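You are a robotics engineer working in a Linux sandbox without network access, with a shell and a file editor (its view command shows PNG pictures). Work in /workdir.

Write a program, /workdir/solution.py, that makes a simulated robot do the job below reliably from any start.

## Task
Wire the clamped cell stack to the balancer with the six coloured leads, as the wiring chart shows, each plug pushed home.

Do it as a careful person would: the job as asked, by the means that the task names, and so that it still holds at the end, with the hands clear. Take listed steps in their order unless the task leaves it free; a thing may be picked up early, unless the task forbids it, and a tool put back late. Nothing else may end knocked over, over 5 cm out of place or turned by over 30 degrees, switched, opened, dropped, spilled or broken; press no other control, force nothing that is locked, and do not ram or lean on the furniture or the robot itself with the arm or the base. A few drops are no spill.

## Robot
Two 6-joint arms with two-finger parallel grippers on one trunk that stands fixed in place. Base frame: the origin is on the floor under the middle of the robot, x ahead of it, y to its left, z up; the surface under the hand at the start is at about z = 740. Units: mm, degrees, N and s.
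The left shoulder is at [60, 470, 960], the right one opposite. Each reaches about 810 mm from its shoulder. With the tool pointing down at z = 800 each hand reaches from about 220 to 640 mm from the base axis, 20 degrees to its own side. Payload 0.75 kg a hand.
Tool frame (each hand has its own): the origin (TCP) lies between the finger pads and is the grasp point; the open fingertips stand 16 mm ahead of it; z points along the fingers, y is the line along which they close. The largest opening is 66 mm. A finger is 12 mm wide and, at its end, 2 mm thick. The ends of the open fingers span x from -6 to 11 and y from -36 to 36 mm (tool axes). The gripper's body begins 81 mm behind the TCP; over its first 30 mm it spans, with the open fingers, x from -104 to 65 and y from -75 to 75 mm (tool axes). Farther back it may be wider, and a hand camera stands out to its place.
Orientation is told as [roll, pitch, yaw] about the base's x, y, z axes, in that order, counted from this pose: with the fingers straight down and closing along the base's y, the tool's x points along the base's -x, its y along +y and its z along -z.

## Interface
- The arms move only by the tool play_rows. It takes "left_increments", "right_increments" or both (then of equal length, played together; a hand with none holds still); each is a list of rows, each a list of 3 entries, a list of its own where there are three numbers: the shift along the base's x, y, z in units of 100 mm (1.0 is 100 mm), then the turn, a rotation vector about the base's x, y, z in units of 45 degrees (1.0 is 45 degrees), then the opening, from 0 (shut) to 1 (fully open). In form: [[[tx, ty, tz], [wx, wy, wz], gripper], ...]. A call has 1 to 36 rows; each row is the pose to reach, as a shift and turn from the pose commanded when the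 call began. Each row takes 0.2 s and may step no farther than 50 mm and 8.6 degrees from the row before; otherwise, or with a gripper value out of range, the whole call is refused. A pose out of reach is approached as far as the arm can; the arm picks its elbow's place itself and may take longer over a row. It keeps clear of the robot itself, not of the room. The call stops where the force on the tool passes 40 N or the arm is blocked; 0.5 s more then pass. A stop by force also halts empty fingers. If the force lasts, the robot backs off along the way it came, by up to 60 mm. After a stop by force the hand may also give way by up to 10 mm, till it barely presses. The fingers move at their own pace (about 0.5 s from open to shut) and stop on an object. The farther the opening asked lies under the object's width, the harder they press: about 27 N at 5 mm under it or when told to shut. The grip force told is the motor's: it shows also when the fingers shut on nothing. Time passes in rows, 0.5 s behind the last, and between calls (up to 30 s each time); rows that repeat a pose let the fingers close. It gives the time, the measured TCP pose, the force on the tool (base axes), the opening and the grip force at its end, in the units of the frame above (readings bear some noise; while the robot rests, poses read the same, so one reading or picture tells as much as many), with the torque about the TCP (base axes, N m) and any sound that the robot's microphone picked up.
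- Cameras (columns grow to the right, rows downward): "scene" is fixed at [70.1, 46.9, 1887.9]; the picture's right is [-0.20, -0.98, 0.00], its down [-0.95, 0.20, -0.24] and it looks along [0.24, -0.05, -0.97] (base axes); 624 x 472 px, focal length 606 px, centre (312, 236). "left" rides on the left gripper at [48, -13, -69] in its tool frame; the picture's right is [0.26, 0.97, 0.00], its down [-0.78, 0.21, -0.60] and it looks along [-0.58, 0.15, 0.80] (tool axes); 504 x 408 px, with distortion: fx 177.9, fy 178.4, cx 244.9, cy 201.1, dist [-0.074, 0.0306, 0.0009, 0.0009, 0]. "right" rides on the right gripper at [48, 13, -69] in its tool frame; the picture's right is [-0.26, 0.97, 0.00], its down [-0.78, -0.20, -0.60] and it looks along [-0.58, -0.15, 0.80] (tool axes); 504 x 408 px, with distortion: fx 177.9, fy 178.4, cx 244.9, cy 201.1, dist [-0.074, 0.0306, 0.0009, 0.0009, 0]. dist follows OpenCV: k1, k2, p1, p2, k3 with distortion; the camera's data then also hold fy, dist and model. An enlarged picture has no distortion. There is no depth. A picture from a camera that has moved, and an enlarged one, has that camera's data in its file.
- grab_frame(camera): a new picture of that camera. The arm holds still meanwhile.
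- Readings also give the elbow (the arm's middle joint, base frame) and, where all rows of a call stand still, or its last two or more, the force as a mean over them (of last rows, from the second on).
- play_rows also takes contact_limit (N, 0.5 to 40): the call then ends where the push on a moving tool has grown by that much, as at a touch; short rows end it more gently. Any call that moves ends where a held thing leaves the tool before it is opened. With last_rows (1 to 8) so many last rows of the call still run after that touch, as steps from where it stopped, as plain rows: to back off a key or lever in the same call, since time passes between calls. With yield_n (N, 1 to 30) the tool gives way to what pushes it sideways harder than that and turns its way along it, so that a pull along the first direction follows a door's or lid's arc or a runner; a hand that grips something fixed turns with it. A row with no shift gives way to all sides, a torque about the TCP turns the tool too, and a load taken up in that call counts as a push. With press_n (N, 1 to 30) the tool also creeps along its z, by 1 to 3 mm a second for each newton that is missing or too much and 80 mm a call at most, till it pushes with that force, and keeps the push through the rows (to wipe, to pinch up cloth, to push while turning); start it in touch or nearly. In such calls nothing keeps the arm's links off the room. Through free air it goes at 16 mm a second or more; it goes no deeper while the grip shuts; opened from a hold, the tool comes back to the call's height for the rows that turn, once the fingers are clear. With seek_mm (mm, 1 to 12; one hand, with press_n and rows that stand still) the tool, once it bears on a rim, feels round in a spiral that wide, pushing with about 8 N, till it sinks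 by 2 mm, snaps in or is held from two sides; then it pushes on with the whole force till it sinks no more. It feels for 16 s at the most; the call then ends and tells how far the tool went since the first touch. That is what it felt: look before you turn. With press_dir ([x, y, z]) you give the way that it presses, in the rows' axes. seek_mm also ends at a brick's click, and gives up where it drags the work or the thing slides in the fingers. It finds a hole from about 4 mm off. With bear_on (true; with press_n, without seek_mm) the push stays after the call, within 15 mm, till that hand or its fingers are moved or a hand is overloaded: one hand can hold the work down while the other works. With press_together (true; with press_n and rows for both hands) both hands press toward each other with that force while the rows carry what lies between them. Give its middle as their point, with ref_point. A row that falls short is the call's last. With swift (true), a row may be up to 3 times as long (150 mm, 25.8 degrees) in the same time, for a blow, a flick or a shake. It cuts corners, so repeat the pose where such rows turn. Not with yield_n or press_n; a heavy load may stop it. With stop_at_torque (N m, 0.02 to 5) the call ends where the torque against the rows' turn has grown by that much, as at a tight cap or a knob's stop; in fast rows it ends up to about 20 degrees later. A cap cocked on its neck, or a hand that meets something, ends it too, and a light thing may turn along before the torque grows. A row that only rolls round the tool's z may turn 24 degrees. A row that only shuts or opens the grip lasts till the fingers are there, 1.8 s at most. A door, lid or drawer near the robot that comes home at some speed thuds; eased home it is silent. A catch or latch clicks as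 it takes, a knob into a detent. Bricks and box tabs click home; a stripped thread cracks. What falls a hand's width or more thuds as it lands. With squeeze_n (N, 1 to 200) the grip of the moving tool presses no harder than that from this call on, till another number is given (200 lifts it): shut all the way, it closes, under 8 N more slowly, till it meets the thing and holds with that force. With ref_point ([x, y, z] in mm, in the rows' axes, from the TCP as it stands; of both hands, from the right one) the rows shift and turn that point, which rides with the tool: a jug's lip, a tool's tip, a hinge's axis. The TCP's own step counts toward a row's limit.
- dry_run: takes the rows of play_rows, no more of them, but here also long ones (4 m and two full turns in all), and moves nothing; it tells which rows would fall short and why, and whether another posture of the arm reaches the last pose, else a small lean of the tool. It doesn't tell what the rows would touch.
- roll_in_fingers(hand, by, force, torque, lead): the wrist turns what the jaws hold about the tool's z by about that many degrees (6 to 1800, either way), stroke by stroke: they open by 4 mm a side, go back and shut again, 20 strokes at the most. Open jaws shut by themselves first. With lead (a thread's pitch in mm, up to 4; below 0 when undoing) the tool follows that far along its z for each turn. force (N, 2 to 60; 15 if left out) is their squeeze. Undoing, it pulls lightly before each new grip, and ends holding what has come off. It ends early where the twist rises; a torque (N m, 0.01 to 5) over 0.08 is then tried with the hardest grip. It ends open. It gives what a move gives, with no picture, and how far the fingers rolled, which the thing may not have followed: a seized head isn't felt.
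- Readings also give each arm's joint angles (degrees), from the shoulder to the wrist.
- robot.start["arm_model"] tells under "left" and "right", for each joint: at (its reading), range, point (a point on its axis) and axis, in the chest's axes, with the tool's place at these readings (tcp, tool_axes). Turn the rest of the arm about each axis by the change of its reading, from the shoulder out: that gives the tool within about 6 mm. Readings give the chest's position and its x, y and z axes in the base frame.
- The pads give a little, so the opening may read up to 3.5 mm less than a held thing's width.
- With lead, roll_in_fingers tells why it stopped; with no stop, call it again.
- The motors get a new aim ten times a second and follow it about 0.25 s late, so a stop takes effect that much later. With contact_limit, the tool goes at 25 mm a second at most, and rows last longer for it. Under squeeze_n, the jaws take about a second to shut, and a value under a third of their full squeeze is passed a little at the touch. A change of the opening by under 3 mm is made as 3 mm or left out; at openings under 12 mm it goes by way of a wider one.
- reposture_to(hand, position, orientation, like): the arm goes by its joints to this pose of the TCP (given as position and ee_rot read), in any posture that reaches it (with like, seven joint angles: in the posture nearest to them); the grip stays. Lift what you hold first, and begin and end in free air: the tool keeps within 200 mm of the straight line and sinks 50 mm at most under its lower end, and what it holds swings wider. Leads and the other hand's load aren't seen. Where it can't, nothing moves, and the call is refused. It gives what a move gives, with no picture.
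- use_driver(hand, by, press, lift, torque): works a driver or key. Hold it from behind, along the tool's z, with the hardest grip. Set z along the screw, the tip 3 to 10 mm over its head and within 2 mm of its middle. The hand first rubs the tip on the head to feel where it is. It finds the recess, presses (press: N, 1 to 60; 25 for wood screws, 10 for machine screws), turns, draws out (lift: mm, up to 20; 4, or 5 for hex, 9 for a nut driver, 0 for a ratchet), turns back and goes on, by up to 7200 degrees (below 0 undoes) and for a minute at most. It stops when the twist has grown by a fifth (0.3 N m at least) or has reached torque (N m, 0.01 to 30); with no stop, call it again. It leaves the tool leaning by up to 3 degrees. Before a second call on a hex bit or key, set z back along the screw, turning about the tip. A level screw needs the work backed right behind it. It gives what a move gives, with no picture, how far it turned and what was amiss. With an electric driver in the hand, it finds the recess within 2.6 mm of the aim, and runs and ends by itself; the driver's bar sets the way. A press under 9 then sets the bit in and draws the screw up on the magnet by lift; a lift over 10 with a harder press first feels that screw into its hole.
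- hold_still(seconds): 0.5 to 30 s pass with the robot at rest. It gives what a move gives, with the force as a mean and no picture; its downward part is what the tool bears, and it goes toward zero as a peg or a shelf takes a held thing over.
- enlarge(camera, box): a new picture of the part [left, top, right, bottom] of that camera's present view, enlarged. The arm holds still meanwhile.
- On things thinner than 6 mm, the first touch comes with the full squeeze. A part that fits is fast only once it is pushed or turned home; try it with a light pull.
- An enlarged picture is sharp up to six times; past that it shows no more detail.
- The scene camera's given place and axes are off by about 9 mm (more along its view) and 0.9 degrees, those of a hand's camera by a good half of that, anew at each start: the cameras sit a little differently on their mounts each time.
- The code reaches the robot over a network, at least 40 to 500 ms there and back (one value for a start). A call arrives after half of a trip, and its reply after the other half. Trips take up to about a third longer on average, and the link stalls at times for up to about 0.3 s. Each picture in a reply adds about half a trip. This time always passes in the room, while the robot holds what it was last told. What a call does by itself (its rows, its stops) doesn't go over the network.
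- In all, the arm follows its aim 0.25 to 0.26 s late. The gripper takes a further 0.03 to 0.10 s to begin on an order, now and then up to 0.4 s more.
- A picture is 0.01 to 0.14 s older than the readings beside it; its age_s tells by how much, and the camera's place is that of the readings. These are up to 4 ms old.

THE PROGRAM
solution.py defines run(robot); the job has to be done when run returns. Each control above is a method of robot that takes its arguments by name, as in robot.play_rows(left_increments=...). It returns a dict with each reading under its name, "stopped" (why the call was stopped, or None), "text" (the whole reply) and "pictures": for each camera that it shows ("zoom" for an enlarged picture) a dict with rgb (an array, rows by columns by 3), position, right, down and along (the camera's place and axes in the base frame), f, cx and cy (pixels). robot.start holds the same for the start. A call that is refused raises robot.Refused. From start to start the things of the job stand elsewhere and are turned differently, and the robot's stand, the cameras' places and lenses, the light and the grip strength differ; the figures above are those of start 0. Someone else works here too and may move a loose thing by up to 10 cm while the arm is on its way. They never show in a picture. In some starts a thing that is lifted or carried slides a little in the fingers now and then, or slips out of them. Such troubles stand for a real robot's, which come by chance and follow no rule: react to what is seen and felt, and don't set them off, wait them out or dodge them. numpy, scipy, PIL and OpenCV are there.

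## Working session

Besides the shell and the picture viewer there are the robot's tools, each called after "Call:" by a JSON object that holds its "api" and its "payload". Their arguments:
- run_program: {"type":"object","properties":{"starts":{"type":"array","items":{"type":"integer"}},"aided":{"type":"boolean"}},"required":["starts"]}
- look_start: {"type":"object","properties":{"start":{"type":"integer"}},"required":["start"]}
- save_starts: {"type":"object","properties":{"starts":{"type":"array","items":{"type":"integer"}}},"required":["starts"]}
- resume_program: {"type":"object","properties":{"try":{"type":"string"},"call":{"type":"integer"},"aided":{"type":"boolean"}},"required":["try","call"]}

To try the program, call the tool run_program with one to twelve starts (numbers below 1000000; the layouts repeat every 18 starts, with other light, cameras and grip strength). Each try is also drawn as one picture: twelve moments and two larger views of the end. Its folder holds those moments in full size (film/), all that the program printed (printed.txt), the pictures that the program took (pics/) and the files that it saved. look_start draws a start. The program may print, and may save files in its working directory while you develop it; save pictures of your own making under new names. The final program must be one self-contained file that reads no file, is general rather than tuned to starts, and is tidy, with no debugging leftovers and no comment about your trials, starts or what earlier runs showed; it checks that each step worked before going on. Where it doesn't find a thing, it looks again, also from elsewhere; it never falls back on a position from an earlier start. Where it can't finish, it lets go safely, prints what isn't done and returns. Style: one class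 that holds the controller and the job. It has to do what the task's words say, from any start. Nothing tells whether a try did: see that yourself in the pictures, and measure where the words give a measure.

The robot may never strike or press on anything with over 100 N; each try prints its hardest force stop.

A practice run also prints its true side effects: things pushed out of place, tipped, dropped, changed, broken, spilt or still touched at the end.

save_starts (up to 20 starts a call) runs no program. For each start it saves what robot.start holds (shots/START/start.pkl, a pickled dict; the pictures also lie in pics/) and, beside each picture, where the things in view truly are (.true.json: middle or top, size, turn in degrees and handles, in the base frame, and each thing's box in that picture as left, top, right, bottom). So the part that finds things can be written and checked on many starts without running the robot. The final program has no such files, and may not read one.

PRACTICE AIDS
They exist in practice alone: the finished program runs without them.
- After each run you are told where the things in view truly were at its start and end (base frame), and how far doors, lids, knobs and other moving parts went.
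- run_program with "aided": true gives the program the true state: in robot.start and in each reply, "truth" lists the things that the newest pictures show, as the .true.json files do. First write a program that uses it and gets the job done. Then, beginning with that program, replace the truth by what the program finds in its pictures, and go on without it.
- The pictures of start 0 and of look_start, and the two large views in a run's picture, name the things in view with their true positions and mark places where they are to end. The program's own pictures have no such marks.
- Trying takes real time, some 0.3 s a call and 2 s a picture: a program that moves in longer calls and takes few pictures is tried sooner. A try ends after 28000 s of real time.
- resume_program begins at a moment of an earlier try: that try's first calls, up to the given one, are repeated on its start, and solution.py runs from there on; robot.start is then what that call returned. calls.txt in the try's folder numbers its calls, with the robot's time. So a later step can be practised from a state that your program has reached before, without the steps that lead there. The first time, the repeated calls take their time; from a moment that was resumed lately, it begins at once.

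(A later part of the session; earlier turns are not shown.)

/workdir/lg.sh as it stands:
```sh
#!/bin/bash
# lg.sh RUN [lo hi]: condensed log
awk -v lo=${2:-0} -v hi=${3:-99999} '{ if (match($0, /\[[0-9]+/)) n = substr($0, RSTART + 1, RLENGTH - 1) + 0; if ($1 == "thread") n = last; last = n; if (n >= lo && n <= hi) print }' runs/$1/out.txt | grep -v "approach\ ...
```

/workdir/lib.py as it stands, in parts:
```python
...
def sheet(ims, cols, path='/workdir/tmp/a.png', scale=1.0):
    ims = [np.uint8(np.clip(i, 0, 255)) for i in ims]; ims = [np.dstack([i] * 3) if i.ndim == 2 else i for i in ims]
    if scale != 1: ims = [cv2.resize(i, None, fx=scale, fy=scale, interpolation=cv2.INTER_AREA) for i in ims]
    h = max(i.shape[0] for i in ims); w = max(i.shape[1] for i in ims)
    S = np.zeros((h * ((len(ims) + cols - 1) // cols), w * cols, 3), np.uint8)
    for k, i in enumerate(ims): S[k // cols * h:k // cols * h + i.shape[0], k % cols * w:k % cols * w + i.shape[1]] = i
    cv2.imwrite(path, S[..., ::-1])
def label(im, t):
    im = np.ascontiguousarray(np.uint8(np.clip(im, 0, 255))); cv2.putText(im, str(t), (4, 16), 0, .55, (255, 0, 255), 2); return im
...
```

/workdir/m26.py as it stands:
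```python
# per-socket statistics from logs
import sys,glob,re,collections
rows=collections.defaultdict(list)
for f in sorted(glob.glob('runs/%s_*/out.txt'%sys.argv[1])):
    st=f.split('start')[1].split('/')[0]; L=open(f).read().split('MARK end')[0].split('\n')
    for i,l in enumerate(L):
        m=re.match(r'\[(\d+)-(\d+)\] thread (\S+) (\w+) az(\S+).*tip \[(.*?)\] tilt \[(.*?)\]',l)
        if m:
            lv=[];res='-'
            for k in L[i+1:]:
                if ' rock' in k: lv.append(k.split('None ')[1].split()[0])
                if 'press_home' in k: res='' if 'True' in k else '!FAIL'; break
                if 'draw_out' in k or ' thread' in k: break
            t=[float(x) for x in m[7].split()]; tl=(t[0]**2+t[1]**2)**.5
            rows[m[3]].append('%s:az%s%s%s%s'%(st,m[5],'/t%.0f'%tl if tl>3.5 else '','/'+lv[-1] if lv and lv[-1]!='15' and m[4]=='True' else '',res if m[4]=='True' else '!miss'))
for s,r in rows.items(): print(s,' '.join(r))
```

Call:
{"api": "run_program", "payload": {"starts": [148,145,147,149,150,151,152,153,154,155,156,157]}}

```text
start 148: the program ran to its end; ended at 1726 s after 878 calls; force stops 0; side effects: none; picture: runs/044_start148/film.png
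truly, at the start (base frame, mm): green lead middle [623.0, 443.0, 743.0]; green plug middle [483.0, 408.0, 746.0], turned -67.0 degrees; green plug middle [500.0, 367.0, 746.0], turned -67.0 degrees; white lead middle [534.0, 311.0, 743.0]; white plug middle [395.0, 353.0, 746.0], turned -98.0 degrees; white plug middle [389.0, 309.0, 746.0], turned -98.0 degrees; black lead middle [473.0, 213.0, 743.0]; black plug middle [354.0, 168.0, 746.0], turned -81.0 degrees; black plug middle [361.0, 124.0, 746.0], turned -81.0 degrees; blue lead middle [629.0, -244.0, 743.0]; blue plug middle [484.0, -240.0, 746.0], turned -83.0 degrees; blue plug middle [490.0, -283.0, 746.0], turned -83.0 degrees; red lead middle [520.0, -343.0, 743.0]; red plug middle [385.0, -289.0, 746.0], turned -102.0 degrees; red plug middle [376.0, -332.0, 746.0], turned -102.0 degrees; yellow lead middle [640.0, -344.0, 744.0]
truly, at the end (base frame, mm): green lead middle [472.0, -39.0, 879.0]; green plug middle [457.0, 85.0, 876.0], turned -85.0 degrees; green plug middle [507.0, -160.0, 799.0], turned -88.0 degrees; white lead middle [460.0, -37.0, 858.0]; white plug middle [517.0, 85.0, 876.0], turned 165.0 degrees; white plug middle [457.0, -160.0, 799.0], turned -159.0 degrees; black lead middle [424.0, 50.0, 838.0]; black plug middle [457.0, 135.0, 876.0], turned -11.0 degrees; black plug middle [507.0, -70.0, 799.0], turned -85.0 degrees; blue lead middle [438.0, -24.0, 828.0]; blue plug middle [517.0, 35.0, 876.0], turned 73.0 degrees; blue plug middle [457.0, -70.0, 799.0], turned -179.0 degrees; red lead middle [512.0, -31.0, 832.0]; red plug middle [457.0, -115.0, 799.0], turned 27.0 degrees; red plug middle [457.0, 35.0, 876.0], turned -97.0 degrees; yellow lead middle [446.0,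 25.0, 851.0]
All six leads are wired as the chart shows and were seen to sit home.

start 145: the program ran to its end; ended at 2020 s after 922 calls; force stops 1, the hardest at 40 N; side effects: none; picture: runs/044_start145/film.png
truly, at the start (base frame, mm): green lead middle [618.0, 432.0, 743.0]; green plug middle [479.0, 390.0, 746.0], turned -64.0 degrees; green plug middle [498.0, 351.0, 746.0], turned -64.0 degrees; white lead middle [492.0, 258.0, 743.0]; white plug middle [349.0, 278.0, 746.0], turned -89.0 degrees; white plug middle [349.0, 234.0, 746.0], turned -89.0 degrees; black lead middle [499.0, 154.0, 743.0]; black plug middle [384.0, 147.0, 746.0], turned -107.0 degrees; black plug middle [370.0, 105.0, 746.0], turned -107.0 degrees; blue lead middle [641.0, -268.0, 743.0]; blue plug middle [494.0, -253.0, 746.0], turned -79.0 degrees; blue plug middle [503.0, -296.0, 746.0], turned -79.0 degrees; red lead middle [493.0, -325.0, 745.0]; red plug middle [374.0, -241.0, 746.0], turned -94.0 degrees; red plug middle [371.0, -284.0, 746.0], turned -94.0 degrees; yellow lead middle [493.0, -305.0, 743.0]
truly, at the end (base frame, mm): green lead middle [487.0, -87.0, 879.0]; green plug middle [457.0, 35.0, 876.0], turned -98.0 degrees; green plug middle [507.0, -210.0, 799.0], turned -93.0 degrees; white lead middle [523.0, -93.0, 860.0]; white plug middle [457.0, -210.0, 799.0], turned -53.0 degrees; white plug middle [517.0, 35.0, 876.0], turned 167.0 degrees; black lead middle [485.0, -14.0, 875.0]; black plug middle [457.0, 85.0, 876.0], turned 9.0 degrees; black plug middle [507.0, -120.0, 799.0], turned -81.0 degrees; blue lead middle [422.0, -16.0, 863.0]; blue plug middle [517.0, -15.0, 876.0], turned -111.0 degrees;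 blue plug middle [457.0, -120.0, 800.0], turned -74.0 degrees; red lead middle [423.0, -75.0, 831.0]; red plug middle [457.0, -15.0, 876.0], turned -22.0 degrees; red plug middle [457.0, -165.0, 799.0], turned 29.0 degrees; yellow lead middle [487.0, -45.0, 886.0]
All six leads are wired as the chart shows and were seen to sit home.

start 147: the program ran to its end; ended at 1284 s after 730 calls; force stops 0; side effects: none; picture: runs/044_start147/film.png
truly, at the start (base frame, mm): green lead middle [455.0, 419.0, 743.0]; green plug middle [312.0, 440.0, 746.0], turned -90.0 degrees; green plug middle [312.0, 396.0, 746.0], turned -90.0 degrees; white lead middle [550.0, 364.0, 743.0]; white plug middle [415.0, 312.0, 746.0], turned -60.0 degrees; white plug middle [437.0, 273.0, 746.0], turned -60.0 degrees; black lead middle [453.0, 209.0, 743.0]; black plug middle [323.0, 204.0, 746.0], turned -97.0 degrees; black plug middle [318.0, 161.0, 746.0], turned -97.0 degrees; blue lead middle [522.0, -249.0, 743.0]; blue plug middle [379.0, -225.0, 746.0], turned -91.0 degrees; blue plug middle [378.0, -269.0, 746.0], turned -91.0 degrees; red lead middle [508.0, -346.0, 743.0]; red plug middle [368.0, -310.0, 746.0], turned -96.0 degrees; red plug middle [364.0, -354.0, 746.0], turned -96.0 degrees; yellow lead middle [449.0, -452.0, 743.0]
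truly, at the end (base frame, mm): green lead middle [464.0, -26.0, 888.0]; green plug middle [457.0, -160.0, 799.0], turned -75.0 degrees; green plug middle [407.0, 85.0, 876.0], turned -78.0 degrees; white lead middle [399.0, -45.0, 862.0]; white plug middle [467.0, 85.0, 876.0], turned 154.0 degrees; white plug middle [407.0, -160.0, 799.0], turned -51.0 degrees; black lead middle [356.0, 38.0, 877.0]; black plug middle [407.0, 135.0, 876.0], turned -47.0 degrees; black plug middle [457.0, -70.0, 799.0], turned -83.0 degrees; blue lead middle [384.0, 34.0, 842.0]; blue plug middle [467.0, 35.0, 876.0], turned -81.0 degrees; blue plug middle [407.0, -70.0, 799.0], turned 30.0 degrees; red lead middle [385.0, -15.0, 834.0]; red plug middle [407.0, 35.0, 876.0], turned 11.0 degrees; red plug middle [407.0, -115.0, 799.0], turned 41.0 degrees; yellow lead middle [506.0, 18.0, 857.0]
All six leads are wired as the chart shows and were seen to sit home.

start 149: the program ran to its end; ended at 1442 s after 757 calls; force stops 0; side effects: none; picture: runs/044_start149/film.png
truly, at the start (base frame, mm): green lead middle [563.0, 314.0, 743.0]; green plug middle [415.0, 337.0, 746.0], turned -93.0 degrees; green plug middle [427.0, 293.0, 746.0], turned -91.0 degrees; white lead middle [438.0, 279.0, 743.0]; white plug middle [294.0, 271.0, 746.0], turned -75.0 degrees; white plug middle [305.0, 229.0, 746.0], turned -75.0 degrees; black lead middle [555.0, 221.0, 743.0]; black plug middle [417.0, 215.0, 746.0], turned -74.0 degrees; black plug middle [415.0, 169.0, 746.0], turned -72.0 degrees; blue lead middle [519.0, -265.0, 744.0]; blue plug middle [372.0, -267.0, 746.0], turned -58.0 degrees; blue plug middle [395.0, -305.0, 746.0], turned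 -59.0 degrees; red lead middle [416.0, -310.0, 743.0]; red plug middle [272.0, -323.0, 746.0], turned -76.0 degrees; red plug middle [282.0, -366.0, 746.0], turned -76.0 degrees; yellow lead middle [550.0, -450.0, 743.0]
truly, at the end (base frame, mm): green lead middle [383.0, -105.0, 883.0]; green plug middle [357.0, 35.0, 876.0], turned -76.0 degrees; green plug middle [407.0, -210.0, 799.0], turned -28.0 degrees; white lead middle [405.0, -102.0, 869.0]; white plug middle [357.0, -210.0, 799.0], turned -1.0 degrees; white plug middle [417.0, 35.0, 876.0], turned 149.0 degrees; black lead middle [314.0, -28.0, 850.0]; black plug middle [357.0, 85.0, 876.0], turned 30.0 degrees; black plug middle [407.0, -120.0, 799.0], turned -137.0 degrees; blue lead middle [323.0, -18.0, 844.0]; blue plug middle [417.0, -15.0, 876.0], turned 172.0 degrees; blue plug middle [357.0, -120.0, 799.0], turned -29.0 degrees; red lead middle [314.0, -58.0, 827.0]; red plug middle [357.0, -15.0, 876.0], turned -5.0 degrees; red plug middle [357.0, -165.0, 799.0], turned 61.0 degrees; yellow lead middle [355.0, -26.0, 865.0]
All six leads are wired as the chart shows and were seen to sit home.

start 150: the program ran to its end; ended at 1698 s after 916 calls; force stops 0; side effects: none; picture: runs/044_start150/film.png
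truly, at the start (base frame, mm): green lead middle [497.0, 331.0, 743.0]; green plug middle [352.0, 336.0, 746.0], turned -83.0 degrees; green plug middle [357.0, 293.0, 746.0], turned -83.0 degrees; white lead middle [612.0, 215.0, 743.0]; white plug middle [469.0, 234.0, 746.0], turned -89.0 degrees; white plug middle [470.0, 190.0, 746.0], turned -89.0 degrees; black lead middle [494.0, 100.0, 743.0]; black plug middle [360.0, 122.0, 746.0], turned -106.0 degrees; black plug middle [348.0, 80.0, 746.0], turned -106.0 degrees; blue lead middle [487.0, -322.0, 744.0]; blue plug middle [366.0, -265.0, 746.0], turned -62.0 degrees; blue plug middle [386.0, -305.0, 746.0], turned -64.0 degrees; red lead middle [514.0, -357.0, 743.0]; red plug middle [369.0, -360.0, 746.0], turned -80.0 degrees; red plug middle [377.0, -404.0, 746.0], turned -80.0 degrees; yellow lead middle [555.0, -478.0, 743.0]
truly, at the end (base frame, mm): green lead middle [527.0, -123.0, 890.0]; green plug middle [507.0, -260.0, 799.0], turned -86.0 degrees; green plug middle [457.0, -15.0, 876.0], turned -113.0 degrees; white lead middle [427.0, -115.0, 856.0]; white plug middle [517.0, -15.0, 876.0], turned 15.0 degrees; white plug middle [457.0, -260.0, 799.0], turned 111.0 degrees; black lead middle [427.0, -55.0, 837.0]; black plug middle [457.0, 35.0, 876.0], turned -4.0 degrees; black plug middle [507.0, -170.0, 799.0], turned -84.0 degrees; blue lead middle [489.0, -121.0, 845.0]; blue plug middle [457.0, -170.0, 799.0], turned -171.0 degrees; blue plug middle [517.0, -65.0, 876.0], turned 44.0 degrees; red lead middle [521.0, -129.0, 835.0]; red plug middle [457.0, -215.0, 799.0], turned 23.0 degrees; red plug middle [457.0, -65.0, 876.0], turned -34.0 degrees; yellow lead middle [467.0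, -101.0, 901.0]
All six leads are wired as the chart shows and were seen to sit home.

start 151: the program ran to its end; ended at 1393 s after 730 calls; force stops 0; side effects: none; picture: runs/044_start151/film.png
truly, at the start (base frame, mm): green lead middle [536.0, 266.0, 743.0]; green plug middle [397.0, 303.0, 746.0], turned -97.0 degrees; green plug middle [390.0, 259.0, 746.0], turned -93.0 degrees; white lead middle [550.0, 211.0, 744.0]; white plug middle [401.0, 199.0, 746.0], turned -83.0 degrees; white plug middle [421.0, 157.0, 746.0], turned -74.0 degrees; black lead middle [516.0, 78.0, 743.0]; black plug middle [376.0, 112.0, 746.0], turned -95.0 degrees; black plug middle [372.0, 69.0, 746.0], turned -95.0 degrees; blue lead middle [501.0, -371.0, 743.0]; blue plug middle [356.0, -376.0, 746.0], turned -79.0 degrees; blue plug middle [364.0, -419.0, 746.0], turned -79.0 degrees; red lead middle [396.0, -481.0, 743.0]; red plug middle [261.0, -439.0, 746.0], turned -105.0 degrees; red plug middle [249.0, -481.0, 746.0], turned -105.0 degrees; yellow lead middle [574.0, -565.0, 743.0]
truly, at the end (base frame, mm): green lead middle [394.0, -202.0, 877.0]; green plug middle [357.0, -65.0, 876.0], turned -117.0 degrees; green plug middle [407.0, -310.0, 799.0], turned -29.0 degrees; white lead middle [357.0, -187.0, 858.0]; white plug middle [417.0, -65.0, 876.0], turned 166.0 degrees; white plug middle [357.0, -310.0, 799.0], turned -31.0 degrees; black lead middle [350.0, -154.0, 869.0]; black plug middle [357.0, -15.0, 876.0], turned 171.0 degrees; black plug middle [407.0, -220.0, 799.0], turned -120.0 degrees; blue lead middle [333.0, -177.0, 828.0]; blue plug middle [417.0, -115.0, 876.0], turned -36.0 degrees; blue plug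 middle [357.0, -220.0, 799.0], turned 75.0 degrees; red lead middle [277.0, -165.0, 866.0]; red plug middle [357.0, -265.0, 799.0], turned 76.0 degrees; red plug middle [357.0, -115.0, 876.0], turned -36.0 degrees; yellow lead middle [354.0, -156.0, 880.0]
All six leads are wired as the chart shows and were seen to sit home.

start 152: the program ran to its end; ended at 1291 s after 700 calls; force stops 0; side effects: none; picture: runs/044_start152/film.png
truly, at the start (base frame, mm): green lead middle [541.0, 384.0, 743.0]; green plug middle [397.0, 382.0, 746.0], turned -80.0 degrees; green plug middle [404.0, 339.0, 746.0], turned -80.0 degrees; white lead middle [536.0, 297.0, 743.0]; white plug middle [393.0, 278.0, 746.0], turned -74.0 degrees; white plug middle [405.0, 236.0, 746.0], turned -74.0 degrees; black lead middle [460.0, 154.0, 743.0]; black plug middle [337.0, 163.0, 746.0], turned -112.0 degrees; black plug middle [321.0, 122.0, 746.0], turned -112.0 degrees; blue lead middle [438.0, -282.0, 743.0]; blue plug middle [295.0, -262.0, 746.0], turned -89.0 degrees; blue plug middle [295.0, -306.0, 746.0], turned -89.0 degrees; red lead middle [460.0, -366.0, 743.0]; red plug middle [315.0, -355.0, 746.0], turned -85.0 degrees; red plug middle [319.0, -399.0, 746.0], turned -85.0 degrees; yellow lead middle [545.0, -458.0, 743.0]
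truly, at the end (base frame, mm): green lead middle [429.0, -104.0, 889.0]; green plug middle [407.0, 35.0, 876.0], turned -83.0 degrees; green plug middle [457.0, -210.0, 799.0], turned -73.0 degrees; white lead middle [393.0, -94.0, 873.0]; white plug middle [467.0, 35.0, 876.0], turned 164.0 degrees; white plug middle [407.0, -210.0, 799.0], turned -120.0 degrees; black lead middle [355.0, -12.0, 876.0]; black plug middle [407.0, 85.0, 876.0], turned -36.0 degrees; black plug middle [457.0, -120.0, 800.0], turned -84.0 degrees; blue lead middle [378.0, -10.0, 865.0]; blue plug middle [467.0, -15.0, 876.0], turned -86.0 degrees; blue plug middle [407.0, -120.0, 799.0], turned 44.0 degrees; red lead middle [368.0, -49.0, 831.0]; red plug middle [407.0, -15.0, 876.0], turned -96.0 degrees; red plug middle [407.0, -165.0, 799.0], turned 43.0 degrees; yellow lead middle [398.0, -23.0, 881.0]
All six leads are wired as the chart shows and were seen to sit home.

start 153: the program ran to its end; ended at 1340 s after 724 calls; force stops 0; side effects: none; picture: runs/044_start153/film.png
truly, at the start (base frame, mm): green lead middle [556.0, 399.0, 744.0]; green plug middle [416.0, 361.0, 746.0], turned -64.0 degrees; green plug middle [433.0, 321.0, 746.0], turned -67.0 degrees; white lead middle [478.0, 342.0, 743.0]; white plug middle [339.0, 290.0, 746.0], turned -61.0 degrees; white plug middle [367.0, 255.0, 746.0], turned -64.0 degrees; black lead middle [459.0, 212.0, 743.0]; black plug middle [316.0, 195.0, 746.0], turned -74.0 degrees; black plug middle [328.0, 152.0, 746.0], turned -74.0 degrees; blue lead middle [443.0, -287.0, 743.0]; blue plug middle [297.0, -275.0, 746.0], turned -82.0 degrees; blue plug middle [303.0, -319.0, 746.0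], turned -82.0 degrees; red lead middle [459.0, -402.0, 743.0]; red plug middle [320.0, -362.0, 746.0], turned -97.0 degrees; red plug middle [314.0, -406.0, 746.0], turned -97.0 degrees; yellow lead middle [620.0, -555.0, 743.0]
truly, at the end (base frame, mm): green lead middle [435.0, -104.0, 888.0]; green plug middle [407.0, 35.0, 876.0], turned -91.0 degrees; green plug middle [457.0, -210.0, 799.0], turned -66.0 degrees; white lead middle [421.0, -113.0, 862.0]; white plug middle [467.0, 35.0, 876.0], turned 168.0 degrees; white plug middle [407.0, -210.0, 799.0], turned -30.0 degrees; black lead middle [389.0, -53.0, 860.0]; black plug middle [407.0, 85.0, 876.0], turned 148.0 degrees; black plug middle [457.0, -120.0, 799.0], turned -71.0 degrees; blue lead middle [383.0, -30.0, 840.0]; blue plug middle [467.0, -15.0, 876.0], turned -21.0 degrees; blue plug middle [407.0, -120.0, 799.0], turned 40.0 degrees; red lead middle [473.0, -73.0, 844.0]; red plug middle [407.0, -165.0, 799.0], turned 40.0 degrees; red plug middle [407.0, -15.0, 876.0], turned -4.0 degrees; yellow lead middle [400.0, -24.0, 865.0]
All six leads are wired as the chart shows and were seen to sit home.

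start 154: the program ran to its end; ended at 1700 s after 779 calls; force stops 0; side effects: none; picture: runs/044_start154/film.png
truly, at the start (base frame, mm): green lead middle [522.0, 295.0, 743.0]; green plug middle [377.0, 290.0, 746.0], turned -79.0 degrees; green plug middle [385.0, 247.0, 746.0], turned -79.0 degrees; white lead middle [509.0, 141.0, 743.0]; white plug middle [368.0, 172.0, 746.0], turned -93.0 degrees; white plug middle [365.0, 128.0, 746.0], turned -93.0 degrees; black lead middle [491.0, 62.0, 743.0]; black plug middle [347.0, 53.0, 746.0], turned -78.0 degrees; black plug middle [356.0, 10.0, 746.0], turned -78.0 degrees; blue lead middle [597.0, -445.0, 743.0]; blue plug middle [473.0, -371.0, 746.0], turned -112.0 degrees; blue plug middle [456.0, -412.0, 746.0], turned -112.0 degrees; red lead middle [492.0, -445.0, 743.0]; red plug middle [361.0, -391.0, 746.0], turned -105.0 degrees; red plug middle [350.0, -434.0, 746.0], turned -105.0 degrees; yellow lead middle [498.0, -572.0, 743.0]
truly, at the end (base frame, mm): green lead middle [480.0, -209.0, 890.0]; green plug middle [457.0, -65.0, 876.0], turned -124.0 degrees; green plug middle [507.0, -310.0, 799.0], turned -93.0 degrees; white lead middle [466.0, -188.0, 873.0]; white plug middle [517.0, -65.0, 876.0], turned -177.0 degrees; white plug middle [457.0, -310.0, 799.0], turned -135.0 degrees; black lead middle [470.0, -148.0, 876.0]; black plug middle [457.0, -15.0, 876.0], turned 161.0 degrees; black plug middle [507.0, -220.0, 799.0], turned -177.0 degrees; blue lead middle [451.0, -178.0, 841.0]; blue plug middle [517.0, -115.0, 876.0], turned 122.0 degrees; blue plug middle [457.0, -220.0, 799.0], turned 20.0 degrees; red lead middle [504.0, -183.0,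 850.0]; red plug middle [457.0, -265.0, 799.0], turned 30.0 degrees; red plug middle [457.0, -115.0, 876.0], turned -71.0 degrees; yellow lead middle [558.0, -132.0, 843.0]
All six leads are wired as the chart shows and were seen to sit home.

start 155: the program ran to its end; ended at 1492 s after 803 calls; force stops 0; side effects: none; picture: runs/044_start155/film.png
truly, at the start (base frame, mm): green lead middle [532.0, 338.0, 743.0]; green plug middle [402.0, 401.0, 746.0], turned -107.0 degrees; green plug middle [389.0, 359.0, 746.0], turned -107.0 degrees; white lead middle [445.0, 195.0, 743.0]; white plug middle [324.0, 274.0, 746.0], turned -114.0 degrees; white plug middle [306.0, 234.0, 746.0], turned -114.0 degrees; black lead middle [463.0, 147.0, 748.0]; black plug middle [327.0, 174.0, 746.0], turned -103.0 degrees; black plug middle [317.0, 132.0, 746.0], turned -103.0 degrees; blue lead middle [539.0, -287.0, 744.0]; blue plug middle [390.0, -276.0, 746.0], turned -90.0 degrees; blue plug middle [404.0, -313.0, 746.0], turned -90.0 degrees; red lead middle [457.0, -317.0, 743.0]; red plug middle [311.0, -315.0, 746.0], turned -81.0 degrees; red plug middle [319.0, -359.0, 746.0], turned -84.0 degrees; yellow lead middle [619.0, -439.0, 743.0]
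truly, at the end (base frame, mm): green lead middle [468.0, -74.0, 882.0]; green plug middle [457.0, -210.0, 799.0], turned -77.0 degrees; green plug middle [407.0, 35.0, 876.0], turned -86.0 degrees; white lead middle [401.0, -101.0, 878.0]; white plug middle [467.0, 35.0, 876.0], turned 166.0 degrees; white plug middle [407.0, -210.0, 799.0], turned -119.0 degrees; black lead middle [351.0, -21.0, 874.0]; black plug middle [407.0, 85.0, 876.0], turned -36.0 degrees; black plug middle [457.0, -120.0, 799.0], turned -74.0 degrees; blue lead middle [383.0, -7.0, 863.0]; blue plug middle [467.0, -15.0, 876.0], turned -90.0 degrees; blue plug middle [407.0, -120.0, 799.0], turned 47.0 degrees; red lead middle [330.0, -64.0, 862.0]; red plug middle [407.0, -15.0, 876.0], turned 166.0 degrees; red plug middle [407.0, -165.0, 799.0], turned -51.0 degrees; yellow lead middle [385.0, -26.0, 886.0]
All six leads are wired as the chart shows and were seen to sit home.

start 156: the program ran to its end; ended at 1453 s after 861 calls; force stops 0; side effects: none; picture: runs/044_start156/film.png
truly, at the start (base frame, mm): green lead middle [523.0, 362.0, 743.0]; green plug middle [387.0, 410.0, 746.0], turned -99.0 degrees; green plug middle [378.0, 366.0, 746.0], turned -102.0 degrees; white lead middle [595.0, 352.0, 745.0]; white plug middle [457.0, 310.0, 747.0], turned -64.0 degrees; white plug middle [475.0, 272.0, 747.0], turned -62.0 degrees; black lead middle [407.0, 195.0, 743.0]; black plug middle [296.0, 147.0, 746.0], turned -85.0 degrees; black plug middle [300.0, 103.0, 746.0], turned -85.0 degrees; blue lead middle [490.0, -253.0, 743.0]; blue plug middle [352.0, -224.0, 746.0], turned -102.0 degrees; blue plug middle [343.0, -267.0, 746.0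], turned -102.0 degrees; red lead middle [569.0, -303.0, 743.0]; red plug middle [425.0, -288.0, 746.0], turned -87.0 degrees; red plug middle [427.0, -332.0, 746.0], turned -87.0 degrees; yellow lead middle [588.0, -484.0, 743.0]
truly, at the end (base frame, mm): green lead middle [430.0, -55.0, 884.0]; green plug middle [407.0, 85.0, 876.0], turned -76.0 degrees; green plug middle [457.0, -160.0, 799.0], turned -67.0 degrees; white lead middle [402.0, -45.0, 847.0]; white plug middle [467.0, 85.0, 876.0], turned 149.0 degrees; white plug middle [407.0, -160.0, 799.0], turned -51.0 degrees; black lead middle [360.0, 41.0, 858.0]; black plug middle [407.0, 135.0, 876.0], turned -35.0 degrees; black plug middle [457.0, -70.0, 799.0], turned -77.0 degrees; blue lead middle [490.0, -6.0, 830.0]; blue plug middle [467.0, 35.0, 876.0], turned 88.0 degrees; blue plug middle [407.0, -70.0, 799.0], turned 15.0 degrees; red lead middle [394.0, -30.0, 844.0]; red plug middle [407.0, 35.0, 876.0], turned 16.0 degrees; red plug middle [407.0, -115.0, 799.0], turned 38.0 degrees; yellow lead middle [412.0, 16.0, 880.0]
All six leads are wired as the chart shows and were seen to sit home.

start 157: the program ran to its end; ended at 1562 s after 897 calls; force stops 0; side effects: none; picture: runs/044_start157/film.png
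truly, at the start (base frame, mm): green lead middle [600.0, 270.0, 745.0]; green plug middle [493.0, 368.0, 747.0], turned -122.0 degrees; green plug middle [469.0, 330.0, 746.0], turned -122.0 degrees; white lead middle [519.0, 290.0, 744.0]; white plug middle [375.0, 296.0, 746.0], turned -83.0 degrees; white plug middle [380.0, 252.0, 746.0], turned -83.0 degrees; black lead middle [552.0, 210.0, 743.0]; black plug middle [410.0, 192.0, 746.0], turned -76.0 degrees; black plug middle [420.0, 150.0, 746.0], turned -74.0 degrees; blue lead middle [486.0, -223.0, 777.0]; blue plug middle [365.0, -250.0, 746.0], turned -75.0 degrees; blue plug middle [377.0, -293.0, 746.0], turned -75.0 degrees; red lead middle [490.0, -307.0, 743.0]; red plug middle [354.0, -355.0, 746.0], turned -62.0 degrees; red plug middle [375.0, -394.0, 746.0], turned -62.0 degrees; yellow lead middle [636.0, -566.0, 743.0]
truly, at the end (base frame, mm): green lead middle [415.0, -107.0, 905.0]; green plug middle [507.0, -210.0, 799.0], turned 88.0 degrees; green plug middle [457.0, 35.0, 876.0], turned 101.0 degrees; white lead middle [453.0, -91.0, 870.0]; white plug middle [517.0, 35.0, 876.0], turned 169.0 degrees; white plug middle [457.0, -210.0, 799.0], turned -154.0 degrees; black lead middle [471.0, -30.0, 869.0]; black plug middle [457.0, 85.0, 876.0], turned -91.0 degrees; black plug middle [507.0, -120.0, 800.0], turned -93.0 degrees; blue lead middle [506.0, -95.0, 842.0]; blue plug middle [457.0, -120.0, 800.0], turned -166.0 degrees; blue plug middle [517.0, -15.0, 876.0], turned -29.0 degrees; red lead middle [381.0, -79.0, 852.0]; red plug middle [457.0, -15.0, 876.0], turned -83.0 degrees; red plug middle [457.0, -165.0, 799.0], turned 30.0 degrees; yellow lead middle [436.0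, -34.0, 876.0]
All six leads are wired as the chart shows and were seen to sit home.
```

```bash
cd /workdir && python3 m26.py 044 | tail -13; grep -H "STOP\|rake\|penalty\|thud\|draw_apart.*False\|lay_down\|start_over\|unplug\|refind\|make_room" runs/044_start*/out.txt | cut -c10-170; grep -H inspect runs/044_start*/out.txt | cut -c10-170
```

```text
B3 145:az165 147:az90 148:az180 149:az75 150:az135/18 151:az150/18 152:az90 153:az165 154:az120/t4/18 155:az90 156:az180 157:az165
4 145:az-60 147:az-60 148:az-75 149:az-30 150:az-60 151:az-15 152:az-45 153:az-45 154:az-60 155:az-45 156:az-60/t4 157:az-60
B4 145:az165 147:az-165 148:az75 149:az180 150:az150/18 151:az150 152:az75 153:az180 154:az105 155:az75 156:az-165 157:az90
5 145:az-60 147:az-45 148:az-60 149:az-30 150:az-60 151:az-15 152:az-45 153:az-45 154:az-60 155:az-45 156:az-45 157:az-60
B0 145:az75!miss 145:az75 145:az-165 147:az45 148:az60 149:az30/t8!miss 149:az30 150:az75 151:az180 152:az45 153:az60 154:az165 155:az45 156:az45 157:az-165
1 145:az-75 147:az-75 148:az-75 149:az-45/t4 150:az-75/t5 151:az-30 152:az-60 153:az-60/18!FAIL 153:az-75 154:az-75/t5 155:az-60 156:az-60 157:az-75/18 157:az-75
T 145:az75 147:az60 147:az60/t4 148:az75 149:az60 150:az90 151:az75 152:az75 153:az75 154:az90 155:az75 156:az60 157:az75
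6 145:az-45 147:az-45 148:az-60/t4 149:az0 150:az-60 151:az-30 152:az-30 153:az-30 154:az-45/t6 155:az-30 156:az-45 157:az-60
B1 145:az90 147:az60 148:az75 149:az60 150:az105 151:az75 152:az75 153:az75 154:az105 155:az75 156:az60 157:az90
2 145:az-75 147:az-60 148:az-75 149:az-45 150:az-75 151:az-15 152:az-60 153:az-60 154:az-60 155:az-60 156:az-75 157:az-75
B2 145:az180 147:az-165 148:az-165 149:az-165 150:az165 151:az165 152:az-165 153:az180 154:az165 155:az-165/t4 156:az-165 157:az-165
3 145:az-75 147:az-60 148:az-75 149:az-30 150:az-75 151:az-30 152:az-60 153:az-60 154:az-75 155:az-60 156:az-60 157:az-75
start145/out.txt:penalty off
start145/out.txt:   [378] STOP stopped in row 4 (left hand): the force on the tool passed its limit at 40 N (the readings are from after the 
start145/out.txt:   [384] STOP stopped in row 5 (left hand): the arm was blocked; the commanded pose is now the measured one
start145/out.txt:   [397] STOP stopped in row 14 (right hand): the held thing left the tool; the commanded pose is now the measured one
start145/out.txt:   [419] heard: thud
start145/out.txt:[419-431] unplug['left', 'B0'] -> True 
start145/out.txt:[419-432] start_over['black', 'left'] -> None 
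start145/out.txt:[477-490] lay_down['left'] -> None 
start145/out.txt:[490-515] refind['black'] -> True 
start147/out.txt:penalty off
start153/out.txt:[500-510] refind['yellow'] -> True 
start155/out.txt:   [87] heard: thud, thud, thud
start155/out.txt:[168-207] refind['red'] -> False 
start157/out.txt:[485-498] lay_down['left'] -> None 
start157/out.txt:[498-523] refind['white'] -> True 
start145/out.txt:[899-909] inspect['left'] -> * {'B3': -0.0, 'B4': 0.1, 'B0': 0.1, 'T': 0, 'B1': -0.1, 'B2': -0.3}
start145/out.txt:[910-920] inspect['right'] -> * {'4': 0.5, '5': -0.2, '1': -0.0, '6': -0.5, '2': -1.3, '3': -0.5}
start147/out.txt:[707-717] inspect['left'] -> * {'B3': -0.2, 'B4': 0.1, 'B0': -0.2, 'T': 0.0, 'B1': 0, 'B2': -0.3}
start147/out.txt:[718-728] inspect['right'] -> * {'4': -0.5, '5': -0.5, '1': -0.3, '6': 0, '2': -1.3, '3': -0.3}
start148/out.txt:[855-865] inspect['left'] -> * {'B3': -0.1, 'B4': 0.1, 'B0': 0.1, 'T': -0.2, 'B1': 0, 'B2': -0.0}
start148/out.txt:[866-876] inspect['right'] -> * {'4': -0.0, '5': -0.1, '1': 0, '6': 0, '2': -1.5, '3': -0.3}
start149/out.txt:[734-744] inspect['left'] -> * {'B3': -0.3, 'B4': 0, 'B0': -0.0, 'T': -0.1, 'B1': -0.2, 'B2': -0.1}
start149/out.txt:[745-755] inspect['right'] -> * {'4': -0.2, '5': -0.4, '1': -0.0, '6': -1.6, '2': -0.4, '3': -0.4}
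start150/out.txt:[892-902] inspect['left'] -> * {'B3': -0.2, 'B4': -0.1, 'B0': -0.0, 'T': 0.0, 'B1': -0.1, 'B2': -0.5}
start150/out.txt:[903-914] inspect['right'] -> * {'4': -0.1, '5': -0.1, '1': -0.2, '6': -1.0, '2': -1.2, '3': -0.2}
start151/out.txt:[707-717] inspect['left'] -> * {'B3': -0.0, 'B4': -0.1, 'B0': -0.0, 'T': -0.0, 'B1': -0.0, 'B2': -0.3}
start151/out.txt:[718-728] inspect['right'] -> * {'4': -0.4, '5': -0.3, '1': -0.0, '6': 0, '2': -0.7, '3': -0.2}
start152/out.txt:[677-687] inspect['left'] -> * {'B3': -0.2, 'B4': -0.1, 'B0': 0.2, 'T': 0.0, 'B1': -0.0, 'B2': 0}
start152/out.txt:[688-698] inspect['right'] -> * {'4': -0.3, '5': -0.3, '1': -0.0, '6': -0.8, '2': -1.0, '3': -0.4}
start153/out.txt:[701-711] inspect['left'] -> * {'B3': -0.1, 'B4': 0, 'B0': 0.2, 'T': 0, 'B1': -0.2, 'B2': -0.2}
start153/out.txt:[712-722] inspect['right'] -> * {'4': 0, '5': -0.1, '1': -0.3, '6': -1.2, '2': -1.2, '3': -0.4}
start154/out.txt:[756-766] inspect['left'] -> * {'B3': -0.1, 'B4': 0, 'B0': 0, 'T': 0.0, 'B1': -0.1, 'B2': -0.5}
start154/out.txt:[767-777] inspect['right'] -> * {'4': -0.2, '5': -0.4, '1': -0.0, '6': 0, '2': -0.3, '3': -0.6}
start155/out.txt:[780-790] inspect['left'] -> * {'B3': -0.4, 'B4': 0, 'B0': 0, 'T': 0.2, 'B1': -0.1, 'B2': -0.1}
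start155/out.txt:[791-801] inspect['right'] -> * {'4': -0.4, '5': -0.4, '1': -0.1, '6': 0, '2': -1.7, '3': -0.5}
start156/out.txt:[838-848] inspect['left'] -> * {'B3': -0.1, 'B4': -0.1, 'B0': 0.2, 'T': -0.1, 'B1': 0, 'B2': -0.2}
start156/out.txt:[849-859] inspect['right'] -> * {'4': -0.0, '5': -0.2, '1': -0.2, '6': 0, '2': -0.1, '3': -0.3}
start157/out.txt:[874-884] inspect['left'] -> * {'B3': 0.2, 'B4': 0.1, 'B0': -0.0, 'T': 0.0, 'B1': -0.2, 'B2': -0.1}
start157/out.txt:[885-895] inspect['right'] -> * {'4': 0.1, '5': -0.4, '1': 0, '6': 0, '2': -0.9, '3': -0.2}
```

```bash
cd /workdir && python3 - <<'EOF'
from lib import *
ims=[]
for d in sorted(glob.glob('runs/044_start*')):
    f=sorted(glob.glob(d+'/ov_*end.png'))[0]; im=cv2.imread(f)[...,::-1]
    h,w=im.shape[:2]; ims.append(label(cv2.resize(im,(560,424),interpolation=cv2.INTER_AREA),d[-3:]))
sheet(ims,4,scale=.9)
EOF
```

```text
(no output)
```

View /workdir/tmp/a.png

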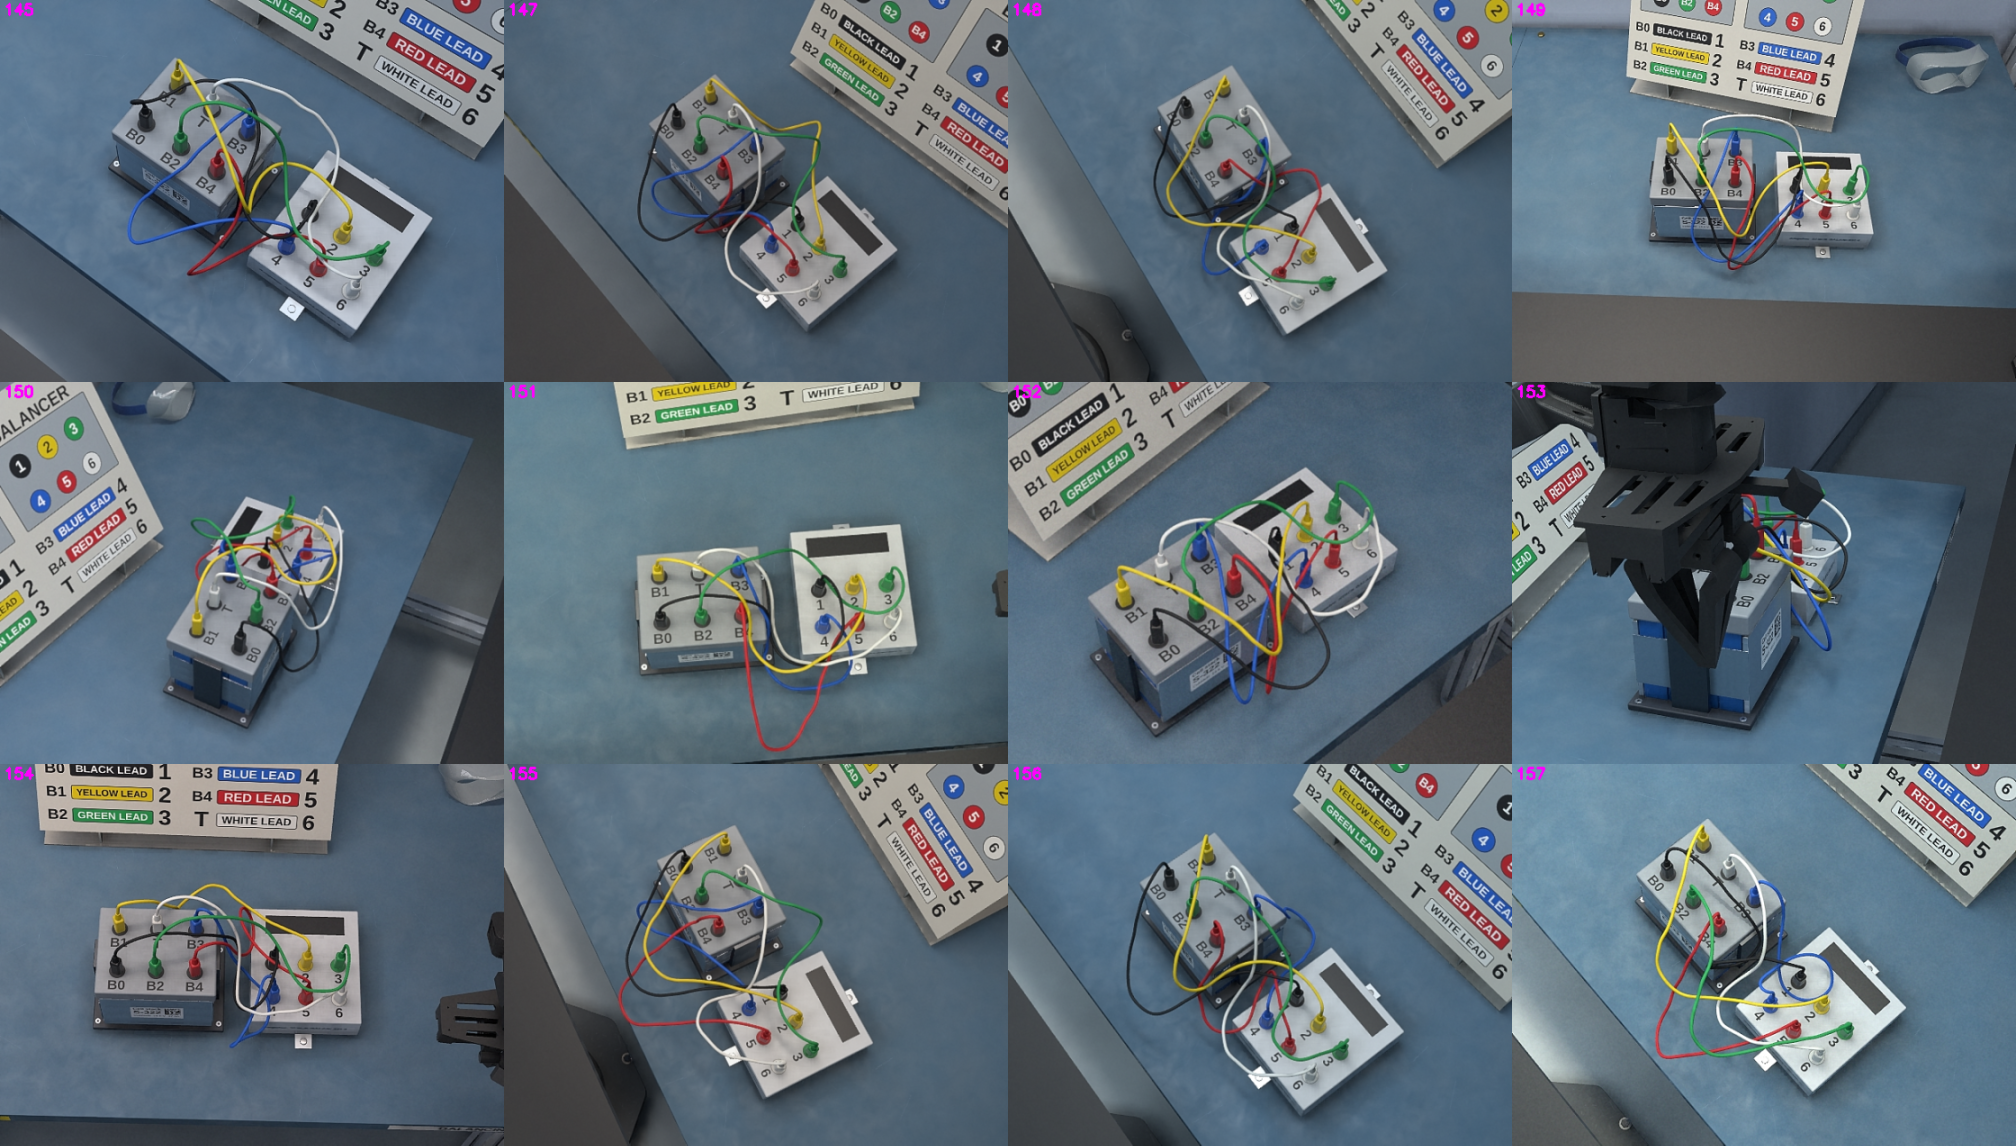

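```bash
cd /workdir && W=175 ./lg.sh 044_start145 340 520; echo; echo 155; W=175 ./lg.sh 044_start155 70 215;  W=175 ./lg.sh 044_start155 640 720 | head -30
```

```text
    [341] hanging110 [35. 14. 15.] tilt 18
    [343] hanging50 [  6. -15.  -1.] tilt 25
    [350] hanging110 [36. 17. 13.] tilt 17
    [352] hanging50 [-2.  1.  1.] tilt 22
    [354] hanging50 [ -8. -12.  -1.] tilt 23
    [363] hanging110 [36. 27.  7.] tilt 22
    [365] hanging50 [-6. -0.  3.] tilt 21
[371-372] shut_on['left', 'black'] -> True op 12.0 miss [ 2.5 -1.   3.6]
[375-377] stand_by[] -> True F [[0.4, -9.7, -7.5], [-4.0, 11.4, 6.1]]
[373-377] draw_apart['left'] -> True F [[0.4, -9.7, -7.5], [-4.0, 11.4, 6.1]]
   [378] STOP  4 (left hand): FORCE at 40 N 
[377-379] stand_by[] -> True F [[-2.1, 2.0, -3.5], [-0.6, 2.5, -2.6]]
   [384] STOP  5 (left hand): the arm was blocked; the commanded pose is now the measured one
[381-385] thread B0 False az75 q[ 33.  34.  76.  52.  67. -96.] tip [-23.3 -28.7  44. ] tilt [-1.2 -0.3] lean42.0 corner[-12.2  -0.1   3.
   [397] STOP  14 (right hand): the held thing left the tool; the commanded pose is now the measured one
[396-398] sweep['left'] -> True 
[387-408] thread B0 True az75 q[  29.   37.   81.   55.   62. -104.] tip [ 1.7 -0.7 -9.7] tilt [ 0.1 -0.7] lean42.5 corner[-12.    0.    3.
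   [410] heard: snap
[409-410] rock['left'] -> None 15 z -17.0
[408-411] press_home['left'] -> None True z -16.9
[408-413] seat['left', 'B0'] -> True snap True gap -0.3
[415-418] back_out['left'] -> None z 251 tool_z [-0.01  0.01 -1.  ]
   [419] heard: thud
[381-419] connect['left'] -> True 
[419-419] stand_by[] -> False F [[5.4, -2.0, 3.4], [-0.4, 0.4, -0.9]]
[427-428] shut_on['left', 'black'] -> True op 12.0 miss [-0.5  0.3  0.1]
[419-428] regrip['left', 'B0'] -> True 
   [429] heard: pop
[428-430] rock['left'] -> None -10 z 39.8
[428-430] draw_out['left', 'B0'] -> True 
[419-431] unplug['left', 'B0'] -> True 
[431-432] hoist['left'] -> True 
[419-432] start_over['black', 'left'] -> None 
    [440] hanging110 None
    [447] hanging110 None
    [454] hanging110 None
    [463] hanging110 None
    [470] hanging110 None
    [477] hanging110 None
[432-477] catch['right'] -> False 
[478-479] hoist['left'] -> True 
[485-489] back_out['left'] -> None z 254 tool_z [-0. -0. -1.]
[477-490] lay_down['left'] -> None 
[490-515] refind['black'] -> True 
[515-517] aim[] -> * c11 left op28 lean44 st0 at [ -79.  257. -116.] az-175 lit81
[517-526] pick[] -> True 
[490-527] fetch['black'] -> True 

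155
[74-77] aim[] -> * c55 right op28 lean44 st3 at [ -30. -348. -117.] az-180 lit94
[82-83] shut_on['right', 'blue'] -> True op 12.3 miss [ 0.2 -0.2 -0.9]
[77-85] pick[] -> True 
[85-86] hoist['right'] -> True 
[74-86] fetch['blue'] -> True 
   [87] heard: thud, thud, thud
    [94] hanging110 [ 23.  20. -12.] tilt 2
    [97] hanging50 [-7. -0.  4.] tilt 3
[103-104] shut_on['left', 'blue'] -> True op 12.0 miss [-2.1 -0.4  0.7]
[107-109] stand_by[] -> True F [[-0.4, -0.9, -4.7], [-0.3, 1.2, 2.5]]
[105-109] draw_apart['left'] -> True F [[-0.4, -0.9, -4.7], [-0.3, 1.2, 2.5]]
[86-109] catch['left'] -> True 
[109-110] stand_by[] -> True F [[-0.2, -2.1, -5.1], [1.5, -1.4, 3.9]]
[112-129] thread B3 True az90 q[ 38.  42.  71.  55.  48. -85.] tip [  0.6  -2.2 -11.8] tilt [ 0.7 -1.4] lean42.4 corner[-6.4 -0.1 -0.4] 
   [131] heard: snap
[130-131] rock['left'] -> None 15 z -18.6
[129-132] press_home['left'] -> None True z -18.3
[129-134] seat['left', 'B3'] -> True snap True gap -0.1
[136-138] back_out['left'] -> None z 274 tool_z [ 0.26 -0.27 -0.93]
[112-139] connect['left'] -> True 
[139-154] thread 4 True az-45 q[  28.   48.   74.   44.   79. -126.] tip [-0.6  0.2 -9. ] tilt [-0.6  1.5] lean46.1 corner[-3.8  0.1  3.2] 
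   [156] heard: snap
[155-156] rock['right'] -> None 15 z -17.1
[154-157] press_home['right'] -> None True z -17.2
[154-159] seat['right', '4'] -> True snap True gap None
[161-164] back_out['right'] -> None z 258 tool_z [ 0.  0. -1.]
[139-165] connect['right'] -> True 
[74-165] wire['blue'] -> None 
[165-168] aim[] -> None None
[168-207] refind['red'] -> False 
[207-211] aim[] -> * c49 right op28 lean-40 st3 at [  99. -323. -117.] az-110 lit9
[211-219] pick[] -> True 
[165-220] fetch['red'] -> True 
[165-333] wire['red'] -> None 
   [645] heard: snap
[644-645] rock['left'] -> None 15 z -18.2
[643-646] press_home['left'] -> None True z -18.1
[643-648] seat['left', 'B1'] -> True snap True gap -0.1
[650-652] back_out['left'] -> None z 270 tool_z [ 0.15 -0.11 -0.98]
[653-669] thread 2 True az-60 q[  21.   46.   80.   50.   72. -124.] tip [-0.3  0.5 -9.9] tilt [0.1 1.7] lean44.2 corner[-11.1  -0.1   1.
   [671] heard: snap
[670-671] rock['right'] -> None 15 z -17.6
[669-672] press_home['right'] -> None True z -17.7
[669-674] seat['right', '2'] -> True snap True gap -0.1
[676-679] back_out['right'] -> None z 260 tool_z [ 0. -0. -1.]
[653-680] connect['right'] -> True 
[680-683] aim[] -> * c11 left op28 lean44 st0 at [ -49.  323. -118.] az163 lit18
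[688-689] shut_on['left', 'green'] -> True op 12.0 miss [ 0.1  0.1 -0.3]
[683-691] pick[] -> True 
[691-693] hoist['left'] -> True 
[680-693] fetch['green'] -> True 
    [701] hanging110 [ 17. -22.  -5.] tilt 2
    [703] hanging50 [-2.  1.  2.] tilt 3
    [705] hanging50 [-2.  1.  0.] tilt 3
[715-716] shut_on['right', 'green'] -> True op 12.0 miss [-1.8 -0.3  1.5]
[719-721] stand_by[] -> True F [[-0.3, 0.6, 1.8], [-0.5, 1.2, -4.2]]
[717-721] draw_apart['right'] -> True F [[-0.3, 0.6, 1.8], [-0.5, 1.2, -4.2]]
[693-721] catch['right'] -> True 
[680-780] wire['green'] -> None 
```

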